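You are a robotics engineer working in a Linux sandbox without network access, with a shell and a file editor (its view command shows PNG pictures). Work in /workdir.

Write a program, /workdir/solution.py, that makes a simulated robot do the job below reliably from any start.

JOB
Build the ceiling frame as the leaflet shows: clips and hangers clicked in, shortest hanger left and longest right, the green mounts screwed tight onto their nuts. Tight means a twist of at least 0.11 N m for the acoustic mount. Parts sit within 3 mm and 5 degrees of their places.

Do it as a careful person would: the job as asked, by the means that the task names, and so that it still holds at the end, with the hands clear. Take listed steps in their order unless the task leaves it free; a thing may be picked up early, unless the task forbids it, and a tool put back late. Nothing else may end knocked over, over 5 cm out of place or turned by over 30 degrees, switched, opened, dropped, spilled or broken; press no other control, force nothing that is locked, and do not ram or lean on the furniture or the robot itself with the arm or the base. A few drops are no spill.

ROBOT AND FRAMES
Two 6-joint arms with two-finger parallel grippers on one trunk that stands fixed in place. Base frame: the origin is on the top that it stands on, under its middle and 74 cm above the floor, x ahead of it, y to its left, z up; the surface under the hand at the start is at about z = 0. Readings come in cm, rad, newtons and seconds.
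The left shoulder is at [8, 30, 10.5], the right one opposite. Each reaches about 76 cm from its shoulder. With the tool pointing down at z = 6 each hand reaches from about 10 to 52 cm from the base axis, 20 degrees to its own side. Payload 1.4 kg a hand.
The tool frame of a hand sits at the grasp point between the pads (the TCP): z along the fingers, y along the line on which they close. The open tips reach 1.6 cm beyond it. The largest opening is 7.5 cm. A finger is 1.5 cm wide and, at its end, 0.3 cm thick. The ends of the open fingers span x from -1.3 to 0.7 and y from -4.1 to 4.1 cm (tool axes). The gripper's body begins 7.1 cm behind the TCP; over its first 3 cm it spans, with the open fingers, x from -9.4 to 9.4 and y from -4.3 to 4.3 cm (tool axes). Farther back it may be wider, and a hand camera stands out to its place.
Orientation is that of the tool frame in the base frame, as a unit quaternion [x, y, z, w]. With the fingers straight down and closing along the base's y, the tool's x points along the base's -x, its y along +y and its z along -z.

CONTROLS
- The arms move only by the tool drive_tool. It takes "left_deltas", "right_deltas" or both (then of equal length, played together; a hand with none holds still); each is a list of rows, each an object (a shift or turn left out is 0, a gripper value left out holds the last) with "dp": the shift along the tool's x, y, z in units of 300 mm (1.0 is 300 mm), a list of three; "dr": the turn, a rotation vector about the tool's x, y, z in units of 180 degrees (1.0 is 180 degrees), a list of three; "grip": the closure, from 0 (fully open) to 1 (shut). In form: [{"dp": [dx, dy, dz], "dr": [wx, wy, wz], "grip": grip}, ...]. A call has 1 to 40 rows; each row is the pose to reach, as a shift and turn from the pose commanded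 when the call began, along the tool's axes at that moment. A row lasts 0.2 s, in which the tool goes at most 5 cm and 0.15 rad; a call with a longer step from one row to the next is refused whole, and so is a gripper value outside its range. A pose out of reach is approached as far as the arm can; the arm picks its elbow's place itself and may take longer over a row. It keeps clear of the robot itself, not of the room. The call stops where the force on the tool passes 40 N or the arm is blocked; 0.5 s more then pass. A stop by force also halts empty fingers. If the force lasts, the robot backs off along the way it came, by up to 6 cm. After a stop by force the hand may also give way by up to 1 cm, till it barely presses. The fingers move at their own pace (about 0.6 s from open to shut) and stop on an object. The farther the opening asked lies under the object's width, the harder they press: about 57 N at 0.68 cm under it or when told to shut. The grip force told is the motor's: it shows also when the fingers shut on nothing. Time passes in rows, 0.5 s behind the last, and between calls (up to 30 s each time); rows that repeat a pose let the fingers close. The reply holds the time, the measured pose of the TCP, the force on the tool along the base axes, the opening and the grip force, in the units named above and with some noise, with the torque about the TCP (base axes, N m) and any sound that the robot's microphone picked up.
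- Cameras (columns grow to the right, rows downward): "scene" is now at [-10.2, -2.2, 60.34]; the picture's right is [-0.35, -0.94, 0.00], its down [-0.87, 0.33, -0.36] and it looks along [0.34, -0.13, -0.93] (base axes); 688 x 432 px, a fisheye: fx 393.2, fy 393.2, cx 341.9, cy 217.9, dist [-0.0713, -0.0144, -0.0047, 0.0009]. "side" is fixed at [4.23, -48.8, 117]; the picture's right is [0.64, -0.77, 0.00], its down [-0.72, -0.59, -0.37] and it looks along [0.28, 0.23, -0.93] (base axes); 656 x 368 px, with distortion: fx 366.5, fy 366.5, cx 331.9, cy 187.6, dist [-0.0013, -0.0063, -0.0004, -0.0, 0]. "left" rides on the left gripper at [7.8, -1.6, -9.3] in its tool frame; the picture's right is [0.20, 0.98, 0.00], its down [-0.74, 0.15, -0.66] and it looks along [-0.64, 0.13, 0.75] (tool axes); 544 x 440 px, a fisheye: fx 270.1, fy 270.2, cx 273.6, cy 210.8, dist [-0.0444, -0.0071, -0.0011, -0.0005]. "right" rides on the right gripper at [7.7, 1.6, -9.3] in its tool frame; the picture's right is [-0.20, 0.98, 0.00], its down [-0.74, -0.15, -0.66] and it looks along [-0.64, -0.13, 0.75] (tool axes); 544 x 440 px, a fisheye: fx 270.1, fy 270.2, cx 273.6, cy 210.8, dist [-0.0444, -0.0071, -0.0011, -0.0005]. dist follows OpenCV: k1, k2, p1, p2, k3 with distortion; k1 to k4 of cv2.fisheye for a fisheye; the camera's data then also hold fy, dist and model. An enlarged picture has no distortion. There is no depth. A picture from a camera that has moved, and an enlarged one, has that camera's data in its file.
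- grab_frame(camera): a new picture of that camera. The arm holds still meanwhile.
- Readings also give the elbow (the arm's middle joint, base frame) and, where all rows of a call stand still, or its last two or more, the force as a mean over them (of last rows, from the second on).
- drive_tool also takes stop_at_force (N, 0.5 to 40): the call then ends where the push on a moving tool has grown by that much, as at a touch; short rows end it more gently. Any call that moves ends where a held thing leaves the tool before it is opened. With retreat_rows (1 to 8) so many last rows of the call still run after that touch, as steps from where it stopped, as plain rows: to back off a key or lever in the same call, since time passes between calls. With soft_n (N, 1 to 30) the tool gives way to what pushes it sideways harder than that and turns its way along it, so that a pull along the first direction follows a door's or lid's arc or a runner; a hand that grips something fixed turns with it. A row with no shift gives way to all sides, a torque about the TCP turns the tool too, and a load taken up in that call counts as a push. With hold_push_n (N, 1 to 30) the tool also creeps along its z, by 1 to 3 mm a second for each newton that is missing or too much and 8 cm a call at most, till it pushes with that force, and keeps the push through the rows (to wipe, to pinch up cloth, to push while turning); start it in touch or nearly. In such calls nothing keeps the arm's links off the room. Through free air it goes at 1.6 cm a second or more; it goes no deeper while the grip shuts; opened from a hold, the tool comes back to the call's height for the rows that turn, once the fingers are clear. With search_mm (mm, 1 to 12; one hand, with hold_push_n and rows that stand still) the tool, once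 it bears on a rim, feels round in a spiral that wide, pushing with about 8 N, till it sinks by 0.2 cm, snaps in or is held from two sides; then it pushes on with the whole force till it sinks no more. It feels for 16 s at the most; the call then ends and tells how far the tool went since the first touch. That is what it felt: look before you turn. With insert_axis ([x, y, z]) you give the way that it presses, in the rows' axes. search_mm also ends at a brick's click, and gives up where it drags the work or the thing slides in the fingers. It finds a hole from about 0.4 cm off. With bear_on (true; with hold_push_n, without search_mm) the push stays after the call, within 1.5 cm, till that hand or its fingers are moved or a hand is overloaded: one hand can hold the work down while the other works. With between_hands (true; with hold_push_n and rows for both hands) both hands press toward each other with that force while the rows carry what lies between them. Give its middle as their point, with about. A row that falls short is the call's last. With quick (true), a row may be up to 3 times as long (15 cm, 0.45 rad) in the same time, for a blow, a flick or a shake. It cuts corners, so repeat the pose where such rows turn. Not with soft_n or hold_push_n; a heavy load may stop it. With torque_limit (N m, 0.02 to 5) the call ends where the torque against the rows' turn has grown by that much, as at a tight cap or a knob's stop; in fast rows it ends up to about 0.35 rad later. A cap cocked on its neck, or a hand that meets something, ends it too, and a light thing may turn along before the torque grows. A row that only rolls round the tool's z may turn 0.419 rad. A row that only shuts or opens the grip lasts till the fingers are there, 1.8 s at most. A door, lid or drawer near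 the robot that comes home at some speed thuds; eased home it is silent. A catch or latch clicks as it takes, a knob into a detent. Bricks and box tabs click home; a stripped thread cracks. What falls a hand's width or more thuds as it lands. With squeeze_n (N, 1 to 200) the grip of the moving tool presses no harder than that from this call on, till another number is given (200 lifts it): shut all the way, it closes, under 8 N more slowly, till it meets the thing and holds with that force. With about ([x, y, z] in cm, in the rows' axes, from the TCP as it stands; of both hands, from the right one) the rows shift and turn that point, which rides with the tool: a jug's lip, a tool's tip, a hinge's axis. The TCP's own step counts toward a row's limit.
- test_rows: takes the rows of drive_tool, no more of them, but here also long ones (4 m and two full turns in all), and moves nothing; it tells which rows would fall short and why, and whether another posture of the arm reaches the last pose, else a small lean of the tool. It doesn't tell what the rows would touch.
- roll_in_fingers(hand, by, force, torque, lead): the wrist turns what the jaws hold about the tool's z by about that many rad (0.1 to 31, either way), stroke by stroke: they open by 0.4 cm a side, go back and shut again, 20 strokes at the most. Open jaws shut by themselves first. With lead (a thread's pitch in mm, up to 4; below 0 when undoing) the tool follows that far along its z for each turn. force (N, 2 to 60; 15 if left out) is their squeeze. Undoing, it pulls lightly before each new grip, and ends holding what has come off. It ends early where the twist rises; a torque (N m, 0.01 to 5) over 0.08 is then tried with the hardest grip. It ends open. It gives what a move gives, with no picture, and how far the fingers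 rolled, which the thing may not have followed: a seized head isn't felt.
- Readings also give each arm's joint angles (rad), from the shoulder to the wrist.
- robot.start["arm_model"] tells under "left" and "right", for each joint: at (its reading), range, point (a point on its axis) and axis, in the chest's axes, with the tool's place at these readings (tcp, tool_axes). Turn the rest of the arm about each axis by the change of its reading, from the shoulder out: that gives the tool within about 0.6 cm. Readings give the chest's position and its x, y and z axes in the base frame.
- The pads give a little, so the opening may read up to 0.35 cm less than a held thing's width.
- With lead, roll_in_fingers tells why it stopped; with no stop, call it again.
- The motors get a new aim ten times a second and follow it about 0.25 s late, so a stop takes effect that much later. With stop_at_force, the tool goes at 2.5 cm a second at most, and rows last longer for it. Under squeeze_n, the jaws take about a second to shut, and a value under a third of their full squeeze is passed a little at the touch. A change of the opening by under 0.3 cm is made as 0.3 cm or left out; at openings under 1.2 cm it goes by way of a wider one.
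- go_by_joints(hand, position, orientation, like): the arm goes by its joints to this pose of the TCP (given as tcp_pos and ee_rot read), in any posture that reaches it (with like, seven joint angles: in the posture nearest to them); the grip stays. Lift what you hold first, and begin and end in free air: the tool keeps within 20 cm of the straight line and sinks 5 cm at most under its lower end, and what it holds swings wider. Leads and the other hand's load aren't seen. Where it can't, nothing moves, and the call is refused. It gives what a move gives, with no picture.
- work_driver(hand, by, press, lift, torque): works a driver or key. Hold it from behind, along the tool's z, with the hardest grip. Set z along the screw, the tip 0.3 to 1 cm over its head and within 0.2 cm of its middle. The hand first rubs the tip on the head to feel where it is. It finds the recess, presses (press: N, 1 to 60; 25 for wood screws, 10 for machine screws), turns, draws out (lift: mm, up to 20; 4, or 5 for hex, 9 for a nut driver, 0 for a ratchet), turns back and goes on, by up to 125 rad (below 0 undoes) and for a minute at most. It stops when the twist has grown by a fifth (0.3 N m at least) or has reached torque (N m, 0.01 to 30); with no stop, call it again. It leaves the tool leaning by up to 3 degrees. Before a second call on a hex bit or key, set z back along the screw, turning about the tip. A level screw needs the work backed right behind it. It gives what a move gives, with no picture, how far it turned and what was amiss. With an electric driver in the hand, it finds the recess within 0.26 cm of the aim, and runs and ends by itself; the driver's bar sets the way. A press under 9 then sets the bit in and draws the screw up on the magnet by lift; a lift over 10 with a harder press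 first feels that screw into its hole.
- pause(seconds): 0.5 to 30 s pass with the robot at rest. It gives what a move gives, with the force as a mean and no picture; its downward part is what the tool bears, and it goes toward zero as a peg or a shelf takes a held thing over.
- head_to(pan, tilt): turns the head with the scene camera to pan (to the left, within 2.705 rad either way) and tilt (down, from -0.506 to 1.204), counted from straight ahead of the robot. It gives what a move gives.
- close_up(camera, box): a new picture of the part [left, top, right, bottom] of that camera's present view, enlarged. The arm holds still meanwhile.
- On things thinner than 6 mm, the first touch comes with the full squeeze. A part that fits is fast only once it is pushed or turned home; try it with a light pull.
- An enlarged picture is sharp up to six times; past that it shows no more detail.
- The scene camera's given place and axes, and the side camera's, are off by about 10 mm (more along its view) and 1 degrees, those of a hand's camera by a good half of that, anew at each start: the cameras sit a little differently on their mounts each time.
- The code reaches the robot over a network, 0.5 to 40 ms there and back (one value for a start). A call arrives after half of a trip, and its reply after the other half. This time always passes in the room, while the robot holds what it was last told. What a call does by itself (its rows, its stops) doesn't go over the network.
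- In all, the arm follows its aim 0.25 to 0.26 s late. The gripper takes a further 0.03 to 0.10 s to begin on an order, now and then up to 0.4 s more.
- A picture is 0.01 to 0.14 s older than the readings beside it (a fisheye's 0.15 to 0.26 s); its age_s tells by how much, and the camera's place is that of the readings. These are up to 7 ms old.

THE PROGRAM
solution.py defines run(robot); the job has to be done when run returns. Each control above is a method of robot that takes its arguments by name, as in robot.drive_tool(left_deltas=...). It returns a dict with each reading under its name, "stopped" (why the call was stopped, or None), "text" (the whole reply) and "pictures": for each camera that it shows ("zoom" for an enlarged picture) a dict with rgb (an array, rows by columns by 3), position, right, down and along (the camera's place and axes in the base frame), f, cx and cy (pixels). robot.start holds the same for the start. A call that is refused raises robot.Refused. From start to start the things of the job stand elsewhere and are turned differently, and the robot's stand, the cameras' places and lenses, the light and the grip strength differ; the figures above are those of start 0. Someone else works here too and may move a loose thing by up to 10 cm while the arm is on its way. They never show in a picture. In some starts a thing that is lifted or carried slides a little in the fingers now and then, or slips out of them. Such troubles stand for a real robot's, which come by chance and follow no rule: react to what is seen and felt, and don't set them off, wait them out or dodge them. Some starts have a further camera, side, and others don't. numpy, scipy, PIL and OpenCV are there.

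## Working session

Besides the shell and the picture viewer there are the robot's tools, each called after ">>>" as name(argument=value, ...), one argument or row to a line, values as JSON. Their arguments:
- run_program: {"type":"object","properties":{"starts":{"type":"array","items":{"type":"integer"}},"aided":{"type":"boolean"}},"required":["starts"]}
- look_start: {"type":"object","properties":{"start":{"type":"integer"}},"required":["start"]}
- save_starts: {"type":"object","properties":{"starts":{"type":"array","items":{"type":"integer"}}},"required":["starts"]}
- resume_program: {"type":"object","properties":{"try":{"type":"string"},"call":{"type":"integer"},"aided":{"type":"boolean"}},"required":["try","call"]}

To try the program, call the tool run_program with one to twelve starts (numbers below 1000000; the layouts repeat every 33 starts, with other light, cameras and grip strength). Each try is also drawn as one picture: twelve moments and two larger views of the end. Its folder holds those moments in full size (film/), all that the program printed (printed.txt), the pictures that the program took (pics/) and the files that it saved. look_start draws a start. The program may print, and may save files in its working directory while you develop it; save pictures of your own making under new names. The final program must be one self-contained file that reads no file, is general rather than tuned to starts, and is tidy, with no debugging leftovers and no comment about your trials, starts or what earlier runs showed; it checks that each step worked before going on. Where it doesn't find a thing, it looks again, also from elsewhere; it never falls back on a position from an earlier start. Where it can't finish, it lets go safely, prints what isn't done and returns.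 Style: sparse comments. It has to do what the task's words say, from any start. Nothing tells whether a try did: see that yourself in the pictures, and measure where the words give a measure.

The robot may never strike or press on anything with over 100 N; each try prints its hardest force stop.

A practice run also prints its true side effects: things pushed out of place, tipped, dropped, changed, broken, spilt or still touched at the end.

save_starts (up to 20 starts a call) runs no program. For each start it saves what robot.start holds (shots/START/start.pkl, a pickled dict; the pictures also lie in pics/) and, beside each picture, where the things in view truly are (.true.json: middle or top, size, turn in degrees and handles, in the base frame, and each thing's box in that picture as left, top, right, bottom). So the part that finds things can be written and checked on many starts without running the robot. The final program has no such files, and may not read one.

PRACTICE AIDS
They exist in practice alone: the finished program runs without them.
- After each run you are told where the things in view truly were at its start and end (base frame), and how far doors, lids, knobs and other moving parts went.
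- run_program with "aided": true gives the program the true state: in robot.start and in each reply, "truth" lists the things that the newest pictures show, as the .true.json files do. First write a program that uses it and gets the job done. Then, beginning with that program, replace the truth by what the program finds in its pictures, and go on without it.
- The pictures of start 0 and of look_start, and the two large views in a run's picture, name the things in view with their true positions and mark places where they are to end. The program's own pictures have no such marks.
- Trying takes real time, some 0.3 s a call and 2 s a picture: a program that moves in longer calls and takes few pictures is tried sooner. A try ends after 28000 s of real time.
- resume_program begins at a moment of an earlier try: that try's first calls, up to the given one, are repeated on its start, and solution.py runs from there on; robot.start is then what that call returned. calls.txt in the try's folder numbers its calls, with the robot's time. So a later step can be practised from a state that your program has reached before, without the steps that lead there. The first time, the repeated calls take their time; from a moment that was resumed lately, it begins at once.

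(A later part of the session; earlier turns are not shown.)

```bash
cd /workdir && wc -l src/*.py dev/*.py exp/*.py && cat src/00_geometry.py src/10_models.py
```

```text
   180 src/00_geometry.py
   157 src/10_models.py
   189 src/20_vision.py
    91 src/30_kinematics.py
   254 src/40_arm.py
   137 src/50_table.py
   126 src/60_planning.py
   170 src/70_job.py
   139 src/80_skills.py
     6 dev/build.py
    34 dev/cad.py
    28 dev/cad_board.py
    18 dev/cad_board2.py
    30 dev/cad_f.py
    21 dev/cad_f2.py
    25 dev/cad_f3.py
    49 dev/cad_parts.py
    17 dev/cal1.py
    33 dev/cal2.py
    23 dev/cal3.py
    74 dev/debug.py
    12 dev/env.py
    17 dev/fits.py
   218 dev/geo0.py
    17 dev/leaf.py
    17 dev/mont.py
    15 dev/rect_f.py
    21 dev/sim.py
    23 dev/t_plan.py
    47 dev/t_survey.py
    26 dev/u.py
    30 exp/base0.py
    24 exp/collect1.py
    19 exp/ik.py
    12 exp/t1.py
    21 exp/t2.py
    27 exp/t3.py
  2347 total
"""Builds the ceiling frame: channels, clips, hangers and mounts, in the leaflet's order.

Lengths are in cm. Poses are 4x4 matrices; twists are (shift, rotation vector).
"""
import itertools

import cv2
import numpy as np
from scipy.spatial.transform import Rotation

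DEG = np.pi / 180


class Trouble(Exception):
    """A step did not work."""


class Lost(Trouble):
    """A part is no longer where it was known to be."""

    def __init__(self, part):
        super().__init__(f'the {part.kind.name} is gone')
        self.part = part


# ---------------------------------------------------------------- geometry

def shift(x=0.0, y=0.0, z=0.0):
    T = np.eye(4)
    T[:3, 3] = x, y, z
    return T


def turn(axis, angle):
    """Rotation about x, y or z by an angle, or by an array of angles."""
    i = 'xyz'.index(axis)
    j, k = (i + 1) % 3, (i + 2) % 3
    T = np.zeros(np.shape(angle) + (4, 4))
    T[..., i, i] = T[..., 3, 3] = 1
    T[..., j, j] = T[..., k, k] = np.cos(angle)
    T[..., k, j] = np.sin(angle)
    T[..., j, k] = -T[..., k, j]
    return T


def inv(T):
    out = np.zeros_like(T)
    out[..., :3, :3] = np.swapaxes(T[..., :3, :3], -1, -2)
    out[..., :3, 3:] = -out[..., :3, :3] @ T[..., :3, 3:]
    out[..., 3, 3] = 1
    return out


def apply(T, points):
    return np.asarray(points) @ np.swapaxes(T[..., :3, :3], -1, -2) + T[..., None, :3, 3]


def twist(x):
    x = np.asarray(x, float)
    T = np.zeros(x.shape[:-1] + (4, 4))
    T[..., :3, :3] = Rotation.from_rotvec(x[..., 3:]).as_matrix()
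    T[..., :3, 3] = x[..., :3]
    T[..., 3, 3] = 1
    return T


def untwist(T):
    return np.concatenate([T[..., :3, 3], Rotation.from_matrix(T[..., :3, :3]).as_rotvec()], -1)


def adjoint(T):
    """Takes a small twist in the frame T to the frame that T is given in."""
    R = T[:3, :3]
    return np.block([[R, np.cross(T[:3, 3], R.T).T], [np.zeros((3, 3)), R]])


def moved(cov, T):
    A = adjoint(T)
    return A @ cov @ A.T


def spread(shifts, degrees):
    """Covariance of a twist."""
    return np.diag(np.r_[np.broadcast_to(shifts, 3), np.broadcast_to(degrees, 3) * DEG] ** 2)


def gap(A, B):
    """Distance and angle (degrees) between two poses."""
    x = untwist(inv(A) @ B)
    return np.linalg.norm(x[..., :3], axis=-1), np.linalg.norm(x[..., 3:], axis=-1) / DEG


def heading(T):
    return np.arctan2(T[1, 0] - T[0, 1], T[0, 0] + T[1, 1])


def flat(x, y, yaw):
    return shift(x, y) @ turn('z', yaw)


def rectangle(x0, x1, y0, y1, z, inset=0.0):
    x0, x1 = min(x0, x1) + inset, max(x0, x1) - inset
    y0, y1 = min(y0, y1) + inset, max(y0, y1) - inset
    return np.array([(x0, y0, z), (x1, y0, z), (x1, y1, z), (x0, y1, z)])


def circle(r, z, n=24):
    a = np.arange(n) * 2 * np.pi / n
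    return np.c_[r * np.cos(a), r * np.sin(a), np.full(n, z)]


def box(x0, x1, y0, y1, z0, z1):
    return np.array([rectangle(x0, x1, y0, y1, z0), rectangle(x0, x1, y0, y1, z1)])


def cylinder(r, z0, z1, n=24):
    return np.array([circle(r, z0, n), circle(r, z1, n)])


class Shape:
    """A body made of convex solids, each a stack of rings of corners."""

    def __init__(self, solids):
        self.solids = solids
        starts, ends, faces1, faces2, planes = [], [], [], [], []
        for S in solids:
            rings, n, _ = S.shape
            nxt = np.roll(S, -1, 1)
            sides = np.cross(nxt[1:] - S[:-1], S[1:] - nxt[:-1]).reshape(-1, 3)
            caps = [np.cross(S[i] - S[i].mean(0), nxt[i] - S[i].mean(0)).sum(0) for i in (0, -1)]
            normals = np.vstack([sides, caps])
            at = np.vstack([S[:-1].reshape(-1, 3), S[0, 0], S[-1, 0]])
            normals /= np.linalg.norm(normals, axis=1, keepdims=True)
            normals *= np.sign(((at - S.mean((0, 1))) * normals).sum(1))[:, None]
            planes.append(np.c_[normals, (normals * at).sum(1)])
            sides = normals[:-2].reshape(rings - 1, n, 3)
            bands = np.concatenate([np.tile(normals[-2], (1, n, 1)), sides, np.tile(normals[-1], (1, n, 1))])
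            starts += [S, S[:-1]]
            ends += [nxt, S[1:]]
            faces1 += [bands[:-1], sides]
            faces2 += [bands[1:], np.roll(sides, 1, 1)]
        self.starts, self.ends, self.faces1, self.faces2 = (
            np.vstack([a.reshape(-1, 3) for a in group]) for group in (starts, ends, faces1, faces2))
        self.smooth = (self.faces1 * self.faces2).sum(1) > 0.93
        self.planes = np.vstack(planes)
        self.first = np.cumsum([0] + [len(p) for p in planes[:-1]])
        self.low, self.high = self.starts.min(0), self.starts.max(0)
        self.middle = (self.low + self.high) / 2
        self.radius = np.linalg.norm(self.high - self.middle)

    def placed(self, T):
        return [apply(T, S) for S in self.solids]

    def hides(self, eye, points, slack=0.0):
        """Which points lie behind the body, grown by slack, as seen from eye."""
        rays = points - eye
        length = np.linalg.norm(rays, axis=1)
        hidden = np.linalg.norm(np.cross(rays, self.middle - eye), axis=1) < (self.radius + slack) * length
        if hidden.any():
            rate = (self.planes[:, :3] @ rays[hidden].T).astype('f4') + np.float32(1e-9)
            t = (self.planes[:, 3:] - self.planes[:, :3] @ eye[:, None] + slack - 0.004).astype('f4') / rate
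            enter = np.maximum.reduceat(np.where(rate < 0, t, 0), self.first)
            leave = np.minimum.reduceat(np.where(rate < 0, 9, t), self.first)
            hidden[hidden] = (enter < np.minimum(leave, 1 - 0.03 / length[hidden])).any(0)
        return hidden

    def edge_points(self, eye, step):
        """Edge numbers and fractions along them of points that face eye, about step rad apart."""
        sight = eye - (self.starts + self.ends) / 2
        far = np.linalg.norm(sight, axis=1)
        sight /= far[:, None]
        c1, c2 = (self.faces1 * sight).sum(1), (self.faces2 * sight).sum(1)
        shown = np.where(self.smooth, c1 * c2 < 0, np.maximum(c1, c2) > 0.05)
        n = np.linalg.norm(np.cross(self.ends - self.starts, sight), axis=1) / far / step
        n = np.where(shown & (n > 0.3), np.clip(n, 1, 150), 0).astype(int)
        edge = np.repeat(np.arange(len(n)), n)
        return edge, (np.arange(len(edge)) - np.repeat(np.cumsum(n) - n, n) + 0.5) / n[edge]

    def at(self, edge, fraction):
        return self.starts[edge] + fraction[:, None] * (self.ends[edge] - self.starts[edge])
# ---------------------------------------------------------------- the things

SIDES = (1, -1)
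ROWS = (10.5, 0.0, -10.5)
COLUMNS = (7.2, -7.2)
DOWN = turn('y', np.pi)


def jig_shape():
    def block(x0, x1, y0, y1, top):
        return np.array([rectangle(x0, x1, y0, y1, 1.2), rectangle(x0, x1, y0, y1, top - 0.3),
                         rectangle(x0, x1, y0, y1, top, 0.3)])

    def pocket(end, top):
        return Shape([block(end, end + 1.34, -3.71, 3.71, top)]
                     + [block(end - 1.26, end, 2.41 * s, 3.71 * s, top) for s in SIDES])

    solids = [box(-13.5, 13.5, -17, 17, 0, 1.2)]
    for s in SIDES:
        for y in ROWS:
            solids += pocket(11.56, 4.1).placed(flat(0, y, (1 - s) * np.pi / 2))
        for x in COLUMNS:
            solids += pocket(15.06, 2.3).placed(flat(x, 0, s * np.pi / 2))
        solids += [cylinder(0.37, 1.2, 1.22, 16) + [12.3 * s, 15.8 * t, 0] for t in SIDES]
    return Shape(solids)


def channel_shape(length, tabs):
    a = length / 2
    solids = [box(-a, a, -2.35, 2.35, 0, 0.08)]
    for s in SIDES:
        solids += [box(-a, a, 2.27 * s, 2.35 * s, 0.08, 1.72), box(-a, a, 1.75 * s, 2.35 * s, 1.72, 1.8)]
        if tabs:
            solids.append(np.array([rectangle(x * s, 1.68 * s, -1.2, 1.2, z)
                                    for x, z in ((1.35, 0.08), (1.35, 0.45), (1.6, 0.75))]))
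    return Shape(solids)


def clip_shape():
    solids = [box(-2.7, 2.7, -2.11, 2.11, 2.84, 3.07), cylinder(0.36, 3.07, 3.09, 16)]
    for s in SIDES:
        solids.append(box(2.45 * s, 2.7 * s, -2.11, 2.11, 1.1, 2.84))
        solids.append(np.array([rectangle(2.45 * s, 2.7 * s, -y, y, z)
                                for y, z in ((1.27, 0), (1.715, 0.42), (1.715, 1.1))]))
    return Shape(solids)


def hanger_shape(length):
    return Shape([np.array([rectangle(-1.3, 1.3, -1.7, 1.7, 0, 0.3), rectangle(-1.3, 1.3, -1.7, 1.7, 0.35)]),
                  box(-1.3, 1.3, 1.46, 1.7, 0.35, 2.87), box(-1.3, 1.3, -1.46, -1.7, 0.35, 2.87),
                  box(-1.3, 1.3, -1.7, 1.7, 2.87, 3.13), cylinder(0.575, 3.13, 3.63, 6),
                  cylinder(0.575, length - 1.5, length - 1, 6),
                  np.array([circle(0.29, 3.63), circle(0.29, length - 0.12), circle(0.2, length)])])


def mount_shape():
    return Shape([cylinder(1.58, 0, 0.3), cylinder(1.45, 0.3, 2.7), cylinder(1.9, 2.7, 3.0),
                  cylinder(0.38, 3.0, 3.02, 16)])


def finger_shape(opening):
    def ring(z, thick, side):
        u = (1.6 - z) / 6.4
        back, inner = -0.7 - 5.8 * u, -0.05 + 0.36 * u
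        corners = ((0.6, inner), (back, inner), (back, (inner + thick) / 2), (0.6, thick))
        return [(x, side * (opening / 2 + y), z) for x, y in corners]

    levels = ((1.6, 0.27), (-1.02, 0.736), (-4.8, 2.33))
    return Shape([np.array([ring(*a, s), ring(*b, s)]) for s in SIDES for a, b in zip(levels, levels[1:])])


def hand_balls(opening, side):
    """The gripper and its camera as balls (x, y, z, radius) in the tool frame."""
    rows = [(1.45, 0.16, (0.45, -0.6)), (0.4, 0.27, (0.35, -1.55)), (-1.0, 0.4, (0.25, -1.3, -2.7)),
            (-2.8, 0.8, (-0.2, -2.2, -4.0)), (-5.0, 1.25, (-0.6, -3.2, -5.8)), (-5.8, 1.2, (-8.3,))]
    return np.array([(x, s * (opening / 2 + r), z, r) for z, r, xs in rows for x in xs for s in SIDES]
                    + [(x, y, -8.6, 2.0) for x in (-1.2, -7.6) for y in (-3.2, 0, 3.2)]
                    + [(-4.4, 0, -12, 3.6), (3.5, -0.8 * side, -12.5, 1.6), (8.4, -1.7 * side, -9.8, 2.3)])


class Grasp:
    """A tool pose in a part's frame; a final one serves to fit the part."""

    def __init__(self, pose, width, final):
        self.pose, self.width, self.final = pose, width, final


def pinches(point, width, headings, leans, depth=0.0, final=range(-90, 91)):
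    """Grasps with the middle of the fingertips depth past point; a positive lean lowers the camera."""
    return [Grasp(shift(*point) @ turn('z', h * DEG) @ turn('y', -lean * DEG) @ DOWN @ shift(z=depth - 1.6),
                  width, lean in final) for h in headings for lean in leans]


class Kind:
    """A sort of part: its shape, how it rests on the table, its turns that look alike, its grasps."""

    def __init__(self, name, shape, entry, tilts, symmetry, grasps, boxes=None):
        self.name, self.shape, self.entry = name, shape, entry
        self.rests = [self.rest(tilt) for tilt in tilts]
        self.alike = turn('z', np.arange(symmetry) * 2 * np.pi / symmetry)
        self.grasps = grasps
        self.boxes = np.array(boxes or [(shape.low, shape.high)], float)
        self.family = [self]
        balls = []
        for low, high in self.boxes:
            r = min((high - low).min() / 2, 1.0)
            grid = [np.linspace(a + r, b - r, int(np.ceil((b - a - 2 * r) / 2.5)) + 1) for a, b in zip(low, high)]
            balls += [(*p, r) for p in itertools.product(*grid)]
        self.balls = np.array(balls)

    def rest(self, tilt):
        """The pose in which the part, turned so, lies on the table with its middle over the origin."""
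        middle = apply(tilt, [self.shape.middle])[0]
        return shift(-middle[0], -middle[1], -apply(tilt, self.shape.starts)[:, 2].min()) @ tilt


def channel_kind(name, length):
    grasps = [g for lean in range(-24, 41, 8) for s in SIDES
              for g in pinches((-0.9 * s, 0, 0.7 + 0.6 * abs(np.sin(lean * DEG))), 4.7, [90 - 90 * s], [lean])]
    return Kind(name, channel_shape(length, length < 25), 1.1, [UPRIGHT], 2, grasps)


def clip_kind():
    grasps = pinches((0, 0, 2.1), 5.4, (90, 270), range(-36, 55, 6), 0.5, final=range(-30, 43))
    grasps += pinches((0, 0, 2.95), 4.2, (0, 180), range(-36, 61, 6), 0.7, final=())
    return Kind('clip', clip_shape(), 2.9, [UPRIGHT], 2, grasps)


def hanger_kind(name, length, droop, hold, width):
    grasps = pinches((0, 0, length - 1.25), 1.0, (0, 180), range(-30, 43, 6), 0.6)
    grasps += pinches((0, 0, hold), width, (0, 180), range(52, 141, 8), 0.4, final=())
    grasps += pinches((0, 0, 1.7), 3.4, (0, 180), range(-130, -41, 8), 0.4, final=())
    boxes = [((-1.3, -1.7, 0), (1.3, 1.7, 3.13)), ((-0.5, -0.5, 3.13), (0.5, 0.5, length))]
    return Kind(name, hanger_shape(length), 1.75, [turn('y', (90 + droop) * DEG), UPRIGHT], 2, grasps, boxes)


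def mount_kind():
    grasps = pinches((0, 0, 2.85), 3.8, range(0, 360, 15), range(0, 57, 8), 0.8, final=range(35))
    return Kind('mount', mount_shape(), 1.0, [UPRIGHT], 24, grasps)


UPRIGHT = np.eye(4)
LONG, SHORT = channel_kind('long channel', 30), channel_kind('short channel', 23)
CLIP, MOUNT = clip_kind(), mount_kind()
HANGERS = [hanger_kind('short hanger', 7.5, 0, 6.25, 1.0), hanger_kind('medium hanger', 9.5, 0, 8.25, 1.0),
           hanger_kind('long hanger', 11.5, 6, 7.0, 0.58)]
LONG.family = SHORT.family = [LONG, SHORT]
HANGERS[0].family = HANGERS[1].family = HANGERS[2].family = HANGERS
JIG = jig_shape()
LEAFLET = Shape([box(0, 0.3, -21.15, 21.15, 0, 30.2)])

# The places in the jig's frame, step by step
STEPS = [[(LONG, shift(x, 0, 1.2) @ turn('z', np.pi / 2)) for x in COLUMNS],
         [(SHORT, shift(0, y, 3.0)) for y in ROWS],
         [(CLIP, shift(x, y, 1.9) @ turn('z', np.pi / 2)) for x in COLUMNS for y in ROWS],
         *[[(kind, shift(0, y, 3.08))] for kind, y in zip(HANGERS, ROWS)],
         *[[(MOUNT, shift(0, y, 2.08 + kind.shape.high[2]))] for kind, y in zip(HANGERS, ROWS)]]
```

```bash
cd /workdir && cat src/30_kinematics.py src/40_arm.py
```

```text
# ---------------------------------------------------------------- kinematics

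JOINT_AXES = 'zyyyxz'
LINKS = [shift(2, 0, 10.5), shift(z=26.4), shift(z=25.22), shift(z=7.41), shift(), shift(4.39, 0, 16.62)]
LOW = np.array([-2.5, -1.53, 0.1, -1.29, -1.53, -2.055])
HIGH = np.array([2.5, 2.05, 2.8, 1.776, 1.53, 2.055])
STIFFNESS = np.array([80, 80, 80, 10, 10, 10.0])  # N m / rad


def chain(base, q):
    """The frame behind each joint, and last the tool's."""
    frames, T = [], base
    for i, axis in enumerate(JOINT_AXES):
        frames.append(T @ turn(axis, q[..., i]))
        T = frames[-1] @ LINKS[i]
    return frames + [T]


def joints(base, tool):
    """Joint angles for tool poses; the elbow's angle is 0 where they are too far."""
    W = inv(base) @ tool @ inv(LINKS[5])
    x, y, z = np.moveaxis(W[..., :3, 3], -1, 0)
    swing = np.arctan2(y, x)
    W = turn('z', -swing) @ W
    pitch = np.arctan2(W[..., 0, 2], W[..., 2, 2]) % (2 * np.pi)
    lean = -np.arcsin(np.clip(W[..., 1, 2], -1, 1))
    roll = np.arctan2(W[..., 1, 0], W[..., 1, 1])
    out, up = np.hypot(x, y) - 2 - 7.41 * np.sin(pitch), z - 10.5 - 7.41 * np.cos(pitch)
    elbow = np.arccos(np.clip((out ** 2 + up ** 2 - 26.4 ** 2 - 25.22 ** 2) / (2 * 26.4 * 25.22), -1, 1))
    shoulder = np.arctan2(out, up) - np.arctan2(25.22 * np.sin(elbow), 26.4 + 25.22 * np.cos(elbow))
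    return np.stack([swing, shoulder, elbow, pitch - shoulder - elbow, lean, roll], -1)


def room_in_joints(q):
    return np.minimum(q - LOW, HIGH - q).min(-1)


def gravity_torques(q):
    frames = chain(np.eye(4), q)
    at = [T[..., :3, 3] for T in frames]
    weights = [(1, 1.4, (at[1] + at[2]) / 2), (2, 1.0, (at[2] + at[3]) / 2), (3, 0.45, at[4]),
               (5, 0.9, apply(frames[6], [[-3, 0, -10]])[..., 0, :])]
    return np.stack([
        sum((frames[j][..., :3, 'xyz'.index(axis)] * np.cross(where - at[j], [0, 0, -0.0981 * mass])).sum(-1)
            for last, mass, where in weights if last >= j)
        for j, axis in enumerate(JOINT_AXES)], -1)


class Calibration:
    """Learns, from where a camera finds itself to be, how it differs from what is read."""

    def __init__(self, model, mean, sigma, noise):
        self.model, self.noise = model, noise
        self.mean, self.stiffness = np.array(mean, float), np.diag(np.asarray(sigma, float) ** -2)
        self.values, self.cov = self.mean.copy(), np.linalg.inv(self.stiffness)
        self.readings, self.poses, self.roots = [], [], []

    def slopes(self, readings):
        poses = self.model(self.values, readings)
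        steps = 1e-5 * np.eye(len(self.values))
        return poses, np.stack([untwist(inv(poses) @ self.model(self.values + s, readings)) / 1e-5 for s in steps], -1)

    def predict(self, reading):
        """The camera's pose, and the covariance of that in its own frame."""
        poses, J = self.slopes(reading[None])
        return poses[0], J[0] @ self.cov @ J[0].T + self.noise

    def fix(self, which, mean, information):
        self.mean[which] = self.values[which] = mean
        self.stiffness[which, which] = information
        self.update()

    def add(self, reading, pose, information):
        information = np.linalg.solve(np.eye(6) + information @ self.noise, information)
        size, axes = np.linalg.eigh((information + information.T) / 2)
        self.readings.append(reading)
        self.poses.append(pose)
        self.roots.append((axes * np.sqrt(np.maximum(size, 0))).T)
        self.update()

    def update(self):
        self.cov = np.linalg.inv(self.stiffness)
        readings, seen, roots = np.array(self.readings), np.array(self.poses), np.array(self.roots)
        for _ in range(2 if self.poses else 0):
            poses, J = self.slopes(readings)
            error = (roots @ untwist(inv(poses) @ seen)[..., None])[..., 0]
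            trust = 1 / (1 + (error ** 2).sum(1) / 25) if len(seen) > 8 else np.ones(len(seen))
            J = roots @ J
            self.cov = np.linalg.inv(np.einsum('n,nia,nib->ab', trust, J, J) + self.stiffness)
            self.values += self.cov @ (np.einsum('n,nia,ni->a', trust, J, error)
                                       - self.stiffness @ (self.values - self.mean))
# ---------------------------------------------------------------- the robot

class Link:
    """Passes calls on to the robot and keeps its last readings."""

    def __init__(self, robot):
        self.robot = robot
        self.start = self.readings = robot.start

    def __call__(self, name, **arguments):
        try:
            reply = getattr(self.robot, name)(**arguments)
        except self.robot.Refused as refusal:
            raise Trouble(f'{name} was refused: {refusal}')
        if 'left_tcp_pos' in reply:
            self.readings = reply
        return reply

    def picture(self, camera, points, least, most=170):
        """An enlarged picture that takes in points (camera frame), 2 * least to 2 * most pixels wide."""
        lens = self.start['pictures'][camera]
        points = np.array(points, float)
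        off = np.linalg.norm(points[:, :2], axis=1, keepdims=True) + 1e-9
        angle = np.arctan2(off, points[:, 2:])
        size = np.array(lens['rgb'].shape[1::-1])
        uv = points[:, :2] / off * lens['f'] * angle * (1 - 0.05 * angle ** 2) + [lens['cx'], lens['cy']]
        shown = ((uv > 0) & (uv < size)).all(1)
        uv = uv[shown] if shown.any() else uv.clip(0, size)
        low, high = uv.min(0), uv.max(0)
        half = int(np.clip((high - low).max() / 2 + 12, least, most))
        u, v = map(int, np.clip((low + high) / 2, half, size - half))
        reply = self('close_up', camera=camera, box=[u - half, v - half, u + half, v + half])
        return View(reply['pictures']['zoom'])


class Look:
    """A picture, with what is known of where its camera was and of what rides in front of it."""

    def __init__(self, view, calibration, reading, riders=()):
        self.view, self.calibration, self.reading = view, calibration, reading
        self.riders = list(riders)
        self.camera, self.cov = calibration.predict(reading)

    def cover(self, bodies):
        return self.riders + [(shape, inv(self.camera) @ pose, 0.1) for shape, pose in bodies]

    def shows(self, shape, pose, bodies=()):
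        """The share of a body's corners that is in the picture and not covered."""
        Q = apply(inv(self.camera) @ pose, shape.starts)
        free = (Q[:, 2] > 1) & self.view.inside(self.view.pixels(Q))
        for other, place, slack in self.cover(bodies):
            free[free] = ~other.hides(inv(place)[:3, 3], apply(inv(place), Q[free]), slack)
        return free.mean()

    def find(self, shape, pose, doubt, bodies=(), searches=1):
        prior = inv(self.camera) @ pose
        own = moved(self.cov, inv(prior))
        fit = self.view.locate(shape, prior, doubt + own, self.cover(bodies), searches)
        blame = own @ np.linalg.solve(doubt + own, untwist(inv(prior) @ fit.pose))
        fit.world = self.camera @ fit.pose @ twist(-blame)
        return fit

    def learn(self, fit, pose, doubt):
        A = adjoint(inv(fit.pose))
        information = np.linalg.solve(np.eye(6) + fit.information @ doubt, fit.information)
        self.calibration.add(self.reading, pose @ inv(fit.pose), A.T @ information @ A)
        self.camera, self.cov = self.calibration.predict(self.reading)

    def seen(self, fit):
        """The body's pose as this camera's arm has to aim at it."""
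        return self.camera @ fit.pose


class Head:
    def __init__(self, link):
        self.link = link
        sigma = np.r_[1, 1, 1.5, np.full(3, DEG), np.full(3, 0.3), np.full(3, 0.2 * DEG)]
        self.calibration = Calibration(lambda v, given: twist(v[6:]) @ given @ twist(v[:6]),
                                       np.zeros(12), sigma, spread(0.05, 0.05))

    def look_at(self, x, y, half=150):
        tilt = min(1.2, np.arctan2(62, np.hypot(x + 8, y)))
        self.link('head_to', pan=float(np.arctan2(y, x + 8)), tilt=float(tilt))
        view = self.link.picture('scene', [[0, 0, 1]], half, half)
        self.look = Look(view, self.calibration, view.given)
        return self.look

    def zoom(self, points):
        view = self.link.picture('scene', apply(inv(self.look.camera), points), 40)
        return Look(view, self.calibration, view.given)


class Arm:
    def __init__(self, link, name):
        self.link, self.name = link, name
        self.side = 1 if name == 'left' else -1
        self.base = shift(6, 30 * self.side)
        self.mount = inv(self.read_tool()) @ camera_pose(link.start['pictures'][name])
        self.held = None
        self.ready = False
        self.failed = []
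        # base shift and tilt, joint offsets, joint sag per N m, camera shift and turn
        mean = np.r_[0, 0, 0, np.r_[0, -0.6, 0, np.zeros(6), 0, 0.05, 0, 0.5, 1.0, 0] * DEG, np.zeros(6)]
        sigma = np.r_[1.5, 1.5, 0.6, np.r_[0.6, 0.6, 1.5, np.full(6, 2.2), 0.01, 0.06, 0.1, 0.3, 0.5, 0.5] * DEG,
                      0.45, 0.45, 0.9, np.full(3, 0.5 * DEG)]
        self.calibration = Calibration(self.camera_model, mean, sigma, spread(0.12, 0.25))

    def read(self, what):
        return self.link.readings[f'{self.name}_{what}']

    def read_tool(self):
        T = shift(*self.read('tcp_pos'))
        T[:3, :3] = Rotation.from_quat(self.read('ee_rot')).as_matrix()
        return T

    def q(self):
        return joints(self.base, self.read_tool())

    def frames(self, q, values=None):
        """Where the links truly are at the read angles q."""
        v = self.calibration.values if values is None else values
        return chain(self.base @ twist(v[:6]), q + v[6:12] + v[12:18] * gravity_torques(q))

    def camera_model(self, values, q):
        return self.frames(q, values)[-1] @ self.mount @ twist(values[18:])

    def tool(self):
        return self.frames(self.q())[-1]

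    def eye(self):
        """The camera's true pose in the tool frame."""
        return self.mount @ twist(self.calibration.values[18:])

    def solve(self, tool):
        """The read angles at which the tool truly has this pose."""
        v = self.calibration.values
        q = joints(self.base @ twist(v[:6]), tool) - v[6:12]
        return q - v[12:18] * gravity_torques(q)

    def drive(self, poses, opening=None, origin=None, **options):
        """Plays read poses as rows, counted from origin or else from where the tool is read to be."""
        origin = self.read_tool() if origin is None else origin
        for first in range(0, len(poses), 40):
            steps = untwist(inv(origin) @ poses[first:first + 40])
            rows = [{'dp': (x[:3] / 30).tolist(), 'dr': (x[3:] / np.pi).tolist()} for x in steps]
            if opening is not None:
                rows[0]['grip'] = float(np.clip(1 - opening / 7.5, 0, 1))
            reply = self.link('drive_tool', **{f'{self.name}_deltas': rows}, **options)
            if self.held and self.read('grip_width') < 0.25:
                raise Lost(self.release())
            if reply['stopped']:
                break
            origin = poses[first:first + 40][-1]
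        return reply

    def follow(self, path, step=4.0, opening=None, **options):
        """Moves through read joint angles, step cm a row at most."""
        poses = chain(self.base, between(path, 0.01))[-1]
        distance, angle = gap(poses[:-1], poses[1:])
        run = np.r_[0, np.cumsum(np.maximum(distance / step, angle / min(7.0, 2.5 * step)))]
        marks = np.linspace(0, run[-1], int(run[-1]) + 2)[1:]
        marks = np.r_[marks[:-1], marks[-1] - 0.3 * marks[0], marks[-1]] if run[-1] > 1 else marks
        q = np.stack([np.interp(marks, run, column) for column in between(path, 0.01).T], 1)
        return self.drive(chain(self.base, q)[-1], opening, **options)

    def go(self, tool, step=1.5, opening=None, **options):
        """Goes straight toward a true pose."""
        here, aim = self.read_tool(), chain(self.base, self.solve(tool))[-1]
        distance, angle = gap(here, aim)
        rows = int(max(distance / step, angle / (3 * step))) + 1
        fractions = np.r_[np.arange(1, rows + 1) / rows, 1]
        return self.drive(here @ twist(np.outer(fractions, untwist(inv(here) @ aim))), opening, **options)

    def reach(self, tool, step=1.5, within=0.1, **options):
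        """Goes to a true pose and corrects what the soft joints leave; tells whether it got there."""
        for _ in range(4):
            if self.go(tool, step, **options)['stopped']:
                return False
            off = np.linalg.norm((self.tool() - tool)[:3, 3] * (1, 1, 0.5))
            if off < within:
                break
        return off < within + 0.15

    def trace(self, tools, opening=None, **options):
        """Plays true poses as rows."""
        return self.drive(chain(self.base, self.solve(np.array(tools)))[-1], opening, **options)

    def push(self, q, before, after):
        """Changes the downward force of the tool, which rests at q, by straining the soft joints."""
        frames = chain(self.base, q)
        levers = [T[:3, 'xyz'.index(axis)] @ np.cross(frames[6][:3, 3] - T[:3, 3], (0, 0, -0.01))
                  for T, axis in zip(frames, JOINT_AXES)]
        forces = np.r_[np.linspace(before, after, int(abs(after - before) / 2) + 2), after]
        poses = chain(self.base, q + np.outer(forces, levers / STIFFNESS))[-1]
        return self.drive(poses[1:], origin=poses[0])

    def release(self):
        part, self.held = self.held, None
        part.pose, part.in_hand = self.tool() @ part.in_hand, None
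        return part

    def grip(self, opening, **options):
        self.drive(np.array([self.read_tool()] * 2), opening, **options)
        return self.read('grip_width')

    def look(self, points, least=100):
        """A picture of points, given as the arm would aim at them."""
        view = self.link.picture(self.name, apply(inv(self.tool() @ self.eye()), points), least, 200)
        riders = [(finger_shape(self.read('grip_width')), inv(self.eye()), 0.08),
                  (Shape([box(-9.4, 1, -6, 6, -9, -4.8)]), inv(self.eye()), 0)]
        return Look(view, self.calibration, joints(self.base, view.given @ inv(self.mount)), riders)

    def has_in_view(self, part):
        camera = self.tool() @ self.eye()
        x, y, z = apply(inv(camera), part.corners()).T
        sight = camera[:3, 3] - part.middle()
        return ((np.abs(x) < 0.9 * z) & (y > -0.8 * z) & (y < 0.15 * z)).all() and np.linalg.norm(sight) < 1.5 * sight[2]

    def find_fingers(self, earlier):
        """Measures the camera's place on the hand; it counts once two pictures agree."""
        view = self.link.picture(self.name, apply(inv(self.mount), [(0, 4, 2), (0, -4, 2), (0, 0, -2)]), 110)
        prior = spread((0.45, 0.45, 0.9), 0.5)
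        fit = view.locate(finger_shape(self.read('grip_width')), inv(self.mount), moved(prior, self.mount), (), 4)
        if fit.score > 0.3:
            for other in earlier:
                if gap(fit.pose, other)[0] < 0.08:
                    A = adjoint(inv(fit.pose))
                    mean = (untwist(inv(fit.pose @ self.mount)) + untwist(inv(other @ self.mount))) / 2
                    self.calibration.fix(slice(18, 24), mean, np.linalg.inv(prior) + A.T @ fit.information @ A)
                    return True
            earlier.append(fit.pose)
        return False

    def balls(self, q, opening, held=None):
        """Middles and radii of balls that fill the arm from its elbow on, and what it holds."""
        frames = self.frames(q)
        hand = hand_balls(opening, self.side)
        if held:
            hand = np.vstack([hand, np.c_[apply(held.in_hand, held.kind.balls[:, :3]), held.kind.balls[:, 3]]])
        elbow, wrist, end = (frames[i][..., None, :3, 3] for i in (2, 3, 4))
        links = [elbow + (wrist - elbow) * t for t in (0, 0.25, 0.5, 0.75, 1)] + [end]
        return np.concatenate(links + [apply(frames[-1], hand[:, :3])], -2), np.r_[np.full(6, 4.5), hand[:, 3]]

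    def silhouette(self):
        frames = self.frames(self.q())
        solids = Shape([cylinder(6, 0, 16, 8)]).placed(self.base)
        for i, length in ((1, 26.4), (2, 25.2), (3, 7.4), (5, 17)):
            solids += Shape([cylinder(5.5, -4, length + 2, 8)]).placed(frames[i])
        return Shape(solids + Shape([box(0, 10, -3.5, 3.5, -14, -8)]).placed(frames[6]))


def between(path, step):
    pieces = [np.linspace(a, b, int(np.abs(b - a).max() / step) + 2)[1:] for a, b in zip(path[:-1], path[1:])]
    return np.vstack([path[0]] + pieces)
```

```bash
cd /workdir && cat src/50_table.py src/60_planning.py
```

```text
# ---------------------------------------------------------------- what is where

FIXED = spread(0.02, 0.05)


class Part:
    def __init__(self, kind, rest, pose):
        self.kind, self.rest, self.pose = kind, rest, pose
        self.in_hand = self.grasp = None
        self.vague = True

    def held(self):
        return self.in_hand is not None

    def doubt(self, far, degrees):
        """Covariance of the pose of a part that is known to rest on the table."""
        return moved(spread((far, far, 0.06), (0.6, 0.8, degrees)), inv(self.rest))

    def lay(self, pose):
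        T = pose @ inv(self.rest)
        self.pose = flat(*T[:2, 3], heading(T)) @ self.rest

    def middle(self):
        return apply(self.pose, [self.kind.shape.middle])[0]

    def corners(self, pose=None):
        shape = self.kind.shape
        return apply(self.pose if pose is None else pose, [*itertools.product(*zip(shape.low, shape.high)), shape.middle])


class Obstacles:
    def __init__(self, boxes):
        """boxes: (pose, low corner, high corner, growth) each."""
        self.back = inv(np.array([T @ shift(*(np.add(low, high) / 2)) for T, low, high, _ in boxes]))
        self.half = np.array([np.subtract(high, low) / 2 + grow for _, low, high, grow in boxes])

    def distance(self, points):
        """From each point to the nearest box, up to 12 cm."""
        least = np.full(points.shape[:-1], 12.0)
        cloud = points.reshape(-1, 3)
        centre, size = (cloud.min(0) + cloud.max(0)) / 2, np.linalg.norm(np.ptp(cloud, axis=0)) / 2
        for back, half in zip(self.back, self.half):
            if np.linalg.norm(np.maximum(np.abs(apply(back, [centre])) - half, 0)) < size + 12:
                beyond = np.maximum(np.abs(apply(back, points)) - half, 0)
                least = np.minimum(least, np.sqrt((beyond ** 2).sum(-1)))
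        return least


class Table:
    def __init__(self):
        self.jig = self.leaflet = None
        self.loose, self.fitted = [], []
        self.frame = JIG

    def fit_in(self, part, place):
        self.loose.remove(part)
        self.fitted.append(part)
        part.place, part.pose = place, self.jig @ place
        self.frame = Shape(self.frame.solids + part.kind.shape.placed(place))

    def bodies(self, but=None):
        """What may hide a loose part."""
        return [(self.frame, self.jig)] + [(p.kind.shape, p.pose) for p in self.loose
                                           if p is not but and not p.held()]

    def obstacles(self, but=(), arm=None):
        boxes = [(self.jig, S.min((0, 1)), S.max((0, 1)), 0) for S in JIG.solids if np.ptp(S[..., 2]) > 1]
        boxes += [(self.leaflet, (0, -21.2, 0), (16, 21.2, 30.2), 0.8), (shift(-3), (-7, -6, 0), (7, 6, 70), 1)]
        for s in SIDES:
            boxes += [(shift(6, 30 * s), (-4, -4, 0), (4, 4, 15), 0.5),
                      (shift(6, 30 * s), (-4, -10, 0), (4, 10, 0.6), 0.5)]
        for part in self.loose + self.fitted:
            if part not in but and not part.held():
                grow = 0 if part in self.fitted else 0.5 if part.vague else 0.2
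                boxes += [(part.pose, low, high, grow) for low, high in part.kind.boxes]
        if arm:
            boxes += [(shift(*p), (0, 0, 0), (0, 0, 0), r) for p, r in zip(*arm.balls(arm.q(), 7.5)) if r > 1]
        return Obstacles(boxes)

    def on_top(self, points, margin=0.0):
        """Whether points lie over the part of the table that is used, and off the jig and the leaflet."""
        x, y, _ = np.moveaxis(apply(inv(self.jig), points), -1, 0)
        return ((np.asarray(points)[..., 0] > margin - 6) & (x < 38 - margin) & (np.abs(y) < 68 - margin)
                & ((np.abs(y) > np.where(x > 17, 22, 17)) | (x < -13.5)))


def recognise(look, part, bodies, far=0.3):
    """Fits the part and those like it, and makes it the one that explains most of the picture."""
    fits = {}
    for kind in part.kind.family:
        rest = kind.rests[[r is part.rest for r in part.kind.rests].index(True)]
        pose = part.pose @ inv(part.rest) @ rest
        if kind in HANGERS:
            pose[:2, 3] = part.pose[:2, 3]
        along = 0 if kind is part.kind or kind in HANGERS else 3.5
        fits[kind] = max((look.find(kind.shape, pose @ shift(x), part.doubt(far, 2.5), bodies)
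                          for x in {0, along, -along}), key=lambda fit: fit.score), rest
    kind = max(fits, key=lambda kind: (fits[kind][0].score - 0.33) * fits[kind][0].count)
    fit, rest = fits[kind]
    if fit.score > 0.38 and fit.count > 60:
        part.kind, part.rest = kind, rest
        part.lay(fit.world)
        return fit


def spot_parts(look, table, kinds, bodies, every_way, around=None):
    """Likely parts in a picture, the likeliest first."""
    size = look.view.rgb.shape[0]
    seen = look.view.on_plane(look.camera, np.array(list(itertools.product((0, size), (0, size)))), 0)
    if around is not None:
        seen = around[:2] + np.array([[-28], [28]])
    low = np.maximum(seen.min(0), (-8, table.jig[1, 3] - 70))
    high = np.minimum(seen.max(0), table.jig[:2, 3] + (40, 70))
    if (high - low).min() < 20:
        return []
    scan = Scan(look.view, look.camera, (low[0], high[0], low[1], high[1]))
    found = []
    for kind in kinds:
        for rest in kind.rests[:None if every_way else 1]:
            shape = Shape(kind.shape.placed(rest))
            upright = rest[2, 2] ** 2 > 0.9
            yaws = np.arange(0, 2 * np.pi / (len(kind.alike) if upright else 1), 0.4 / shape.radius)
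            for spot in scan.best(shape, yaws, 9 if kind is CLIP else 6):
                part = Part(kind, rest, spot @ rest)
                if table.on_top([part.middle()])[0] and look.shows(kind.shape, part.pose, bodies) > 0.8:
                    fit = look.find(kind.shape, part.pose, part.doubt(0.3, 30 / shape.radius), bodies, 0)
                    part.lay(fit.world)
                    found.append((fit.score, part))
    return [part for score, part in sorted(found, key=lambda pair: -pair[0]) if score > 0.3]


def overlap(a, b):
    def within(a, b):
        points = apply(inv(b.pose) @ a.pose, a.kind.balls[:, :3])[:, None]
        return (np.maximum(b.kind.boxes[:, 0] - points, points - b.kind.boxes[:, 1]).max(-1) < 0.3).any()

    return within(a, b) or within(b, a)
# ---------------------------------------------------------------- planning

BACK = shift(z=-4)


def open_for(width):
    return np.minimum(width + 2.2, 7.5)


def clearance(arm, q, obstacles, opening, held=None):
    """The least distance between the arm, with what it holds, and anything else."""
    middles, radii = arm.balls(q, opening, held)
    shoulder, elbow = (T[..., None, :3, 3] for T in arm.frames(q)[1:3])
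    offset, upper = middles[..., 6:, :] - shoulder, elbow - shoulder
    along = np.clip((offset * upper).sum(-1, keepdims=True) / 26.4 ** 2, 0, 1)
    own = (np.linalg.norm(offset - along * upper, axis=-1) - radii[6:] - 3.5).min(-1)
    return np.minimum(own, (np.minimum(middles[..., 2], obstacles.distance(middles)) - radii).min(-1))


def route(arm, goal, obstacles, opening, random):
    """Joint angles to pass through on a clear way to goal."""
    start = arm.q()
    ends = np.array([start, goal])
    room = clearance(arm, ends, obstacles, opening, arm.held)
    ends_at = arm.frames(ends)[-1][:, :3, 3]

    def clear(path):
        q = between(path, 0.03)
        away = np.linalg.norm(arm.frames(q)[-1][:, None, :3, 3] - ends_at, axis=-1)
        wanted = np.minimum((room + away / 5 - 0.2).min(1), 2.0)
        return all((clearance(arm, q[k::4], obstacles, opening, arm.held) >= wanted[k::4]).all()
                   for k in range(min(4, len(q))))

    for wildness in (0.0, 0.04, 0.08, 0.15, 0.3, 0.5, 0.8):
        paths = []
        for _ in range(60 if wildness else 1):
            vias = start + np.outer((random.uniform(0, 0.35), random.uniform(0.65, 1)), goal - start)
            vias += wildness * (random.normal(size=6) * 0.5 + random.normal(size=(2, 6)) * 0.5
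                                + [0, -1.0, 0, -0.6, 0, 0]) * [0.5, 1, 1, 1, 0.5, 1]
            paths.append([start, *np.clip(vias, LOW + 0.03, HIGH - 0.03), goal])
        for path in sorted(paths, key=lambda path: np.abs(np.diff(path, axis=0)).sum()):
            if clear(path):
                return path
    raise Trouble('no clear way for the arm')


def effort(arm, tools):
    """How awkward each tool pose is for the arm; infinite where it is out of reach or too near the table."""
    v = arm.calibration.values
    q = joints(arm.base @ twist(v[:6]), tools) - v[6:12]
    spare = np.minimum(room_in_joints(q), q[..., 2] - 0.17) - (0.03 if arm.ready else 0.06)
    low = hand_balls(5, arm.side)[[0, 2, -11, -1]]
    free = (spare > 0) & ((apply(tools, low[:, :3])[..., 2] - low[:, 3]).min(-1) > 0.1)
    return np.where(free, 1.5 * (1 + tools[..., 2, 2]) + 0.02 / (np.abs(spare) + 0.02), np.inf)


class Hop:
    """One carry of a part: by which arm, in which grasp, to which pose, and that in a rest or at a place."""

    def __init__(self, cost, part, arm, grasp, pose, rest=None, place=None):
        self.cost, self.part, self.arm, self.grasp = cost, part, arm, grasp
        self.pose, self.rest, self.place = pose, rest, place


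def free_spots(table, part, obstacles, random):
    """Poses and rests on the table in which the part has room."""
    spots = []
    for rest in part.kind.rests[:2 if part.kind in HANGERS else 1]:
        poses = turn('z', random.integers(24, size=4000) * 15 * DEG)
        poses[:, :2, 3] = random.uniform((8, -60), (54, 60), (4000, 2))
        feet = apply(poses @ rest, part.kind.balls[:, :3]) * [1, 1, 0]
        free = table.on_top(feet, 10).all(1) & (obstacles.distance(feet).min(1) > 4.0)
        spots += [(pose @ rest, rest, None) for pose in poses[free][:150 if part.kind is MOUNT else 700]]
    return spots


def plan(table, arms, part, places, random, regrasps=3):
    """The first hop of the best way to bring a part to one of the places, by way of the table if need be."""
    kind, obstacles = part.kind, table.obstacles(but=[part])
    stops = [(part.pose, part.rest, None)] + (free_spots(table, part, obstacles, random) if regrasps else [])
    spots = len(stops)
    stops += [(table.jig @ place @ alike, None, place) for place in places for alike in kind.alike[:2]]
    grasps = kind.grasps + ([Grasp(inv(part.in_hand), part.grasp.width, part.grasp.final)] if part.held() else [])
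    tools = np.array([stop[0] for stop in stops])[:, None] @ np.array([grasp.pose for grasp in grasps])
    above = tools @ BACK
    above[1:spots] = shift(z=2) @ tools[1:spots] @ shift(z=-1)
    above[spots:] = shift(z=kind.entry + 1.5) @ tools[spots:]
    cost = np.array([effort(arm, tools) + effort(arm, above) for arm in arms])
    cost[:, spots:] *= [2 if grasp.final else np.inf for grasp in grasps]
    for a, arm in enumerate(arms):
        for tool in arm.failed:
            cost[a] += 2.0 * (np.abs(tools - tool) < [0.15, 0.15, 0.15, 1.5]).all((2, 3))
    checked = set()
    if part.held():
        first = [arm.held is part for arm in arms].index(True), 0, len(grasps) - 1
        cost[:, 0], cost[first] = np.inf, 0
        checked.add(first)

    def passes(a, p, g):
        if (a, p, g) not in checked:
            checked.add((a, p, g))
            q = arms[a].solve(np.array([tools[p, g], tools[p, g] @ shift(z=-1), above[p, g]]))
            opening = open_for(grasps[g].width) if p < spots else grasps[g].width + 0.9
            if clearance(arms[a], q, obstacles, opening).min() < 0.1:
                cost[a, p, g] = np.inf
        return np.isfinite(cost[a, p, g])

    for _ in range(600):
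        ahead = [np.r_[np.full(spots, np.inf), np.zeros(len(stops) - spots)]]
        for _ in range(1 + regrasps):
            holding = (cost + ahead[-1][:, None])[:, 1:].min(1)
            ahead.append(np.minimum(ahead[0], 2.5 + (cost + holding[:, None]).min((0, 2))))
        total, p, hops = ahead[-1][0], 0, []
        if not np.isfinite(total):
            return None
        for remaining in ahead[-2::-1]:
            if p < spots:
                then = cost + remaining[:, None]
                then[:, 0] = np.inf
                a, g = np.unravel_index((cost[:, p] + then.min(1)).argmin(), holding.shape)
                hops.append((a, g, p, then[a, :, g].argmin()))
                p = hops[-1][3]
        if all([passes(a, p, g) and passes(a, to, g) for a, g, p, to in hops]):
            a, g, _, to = hops[0]
            return Hop(total, part, arms[a], grasps[g], *stops[to])
    return None
```

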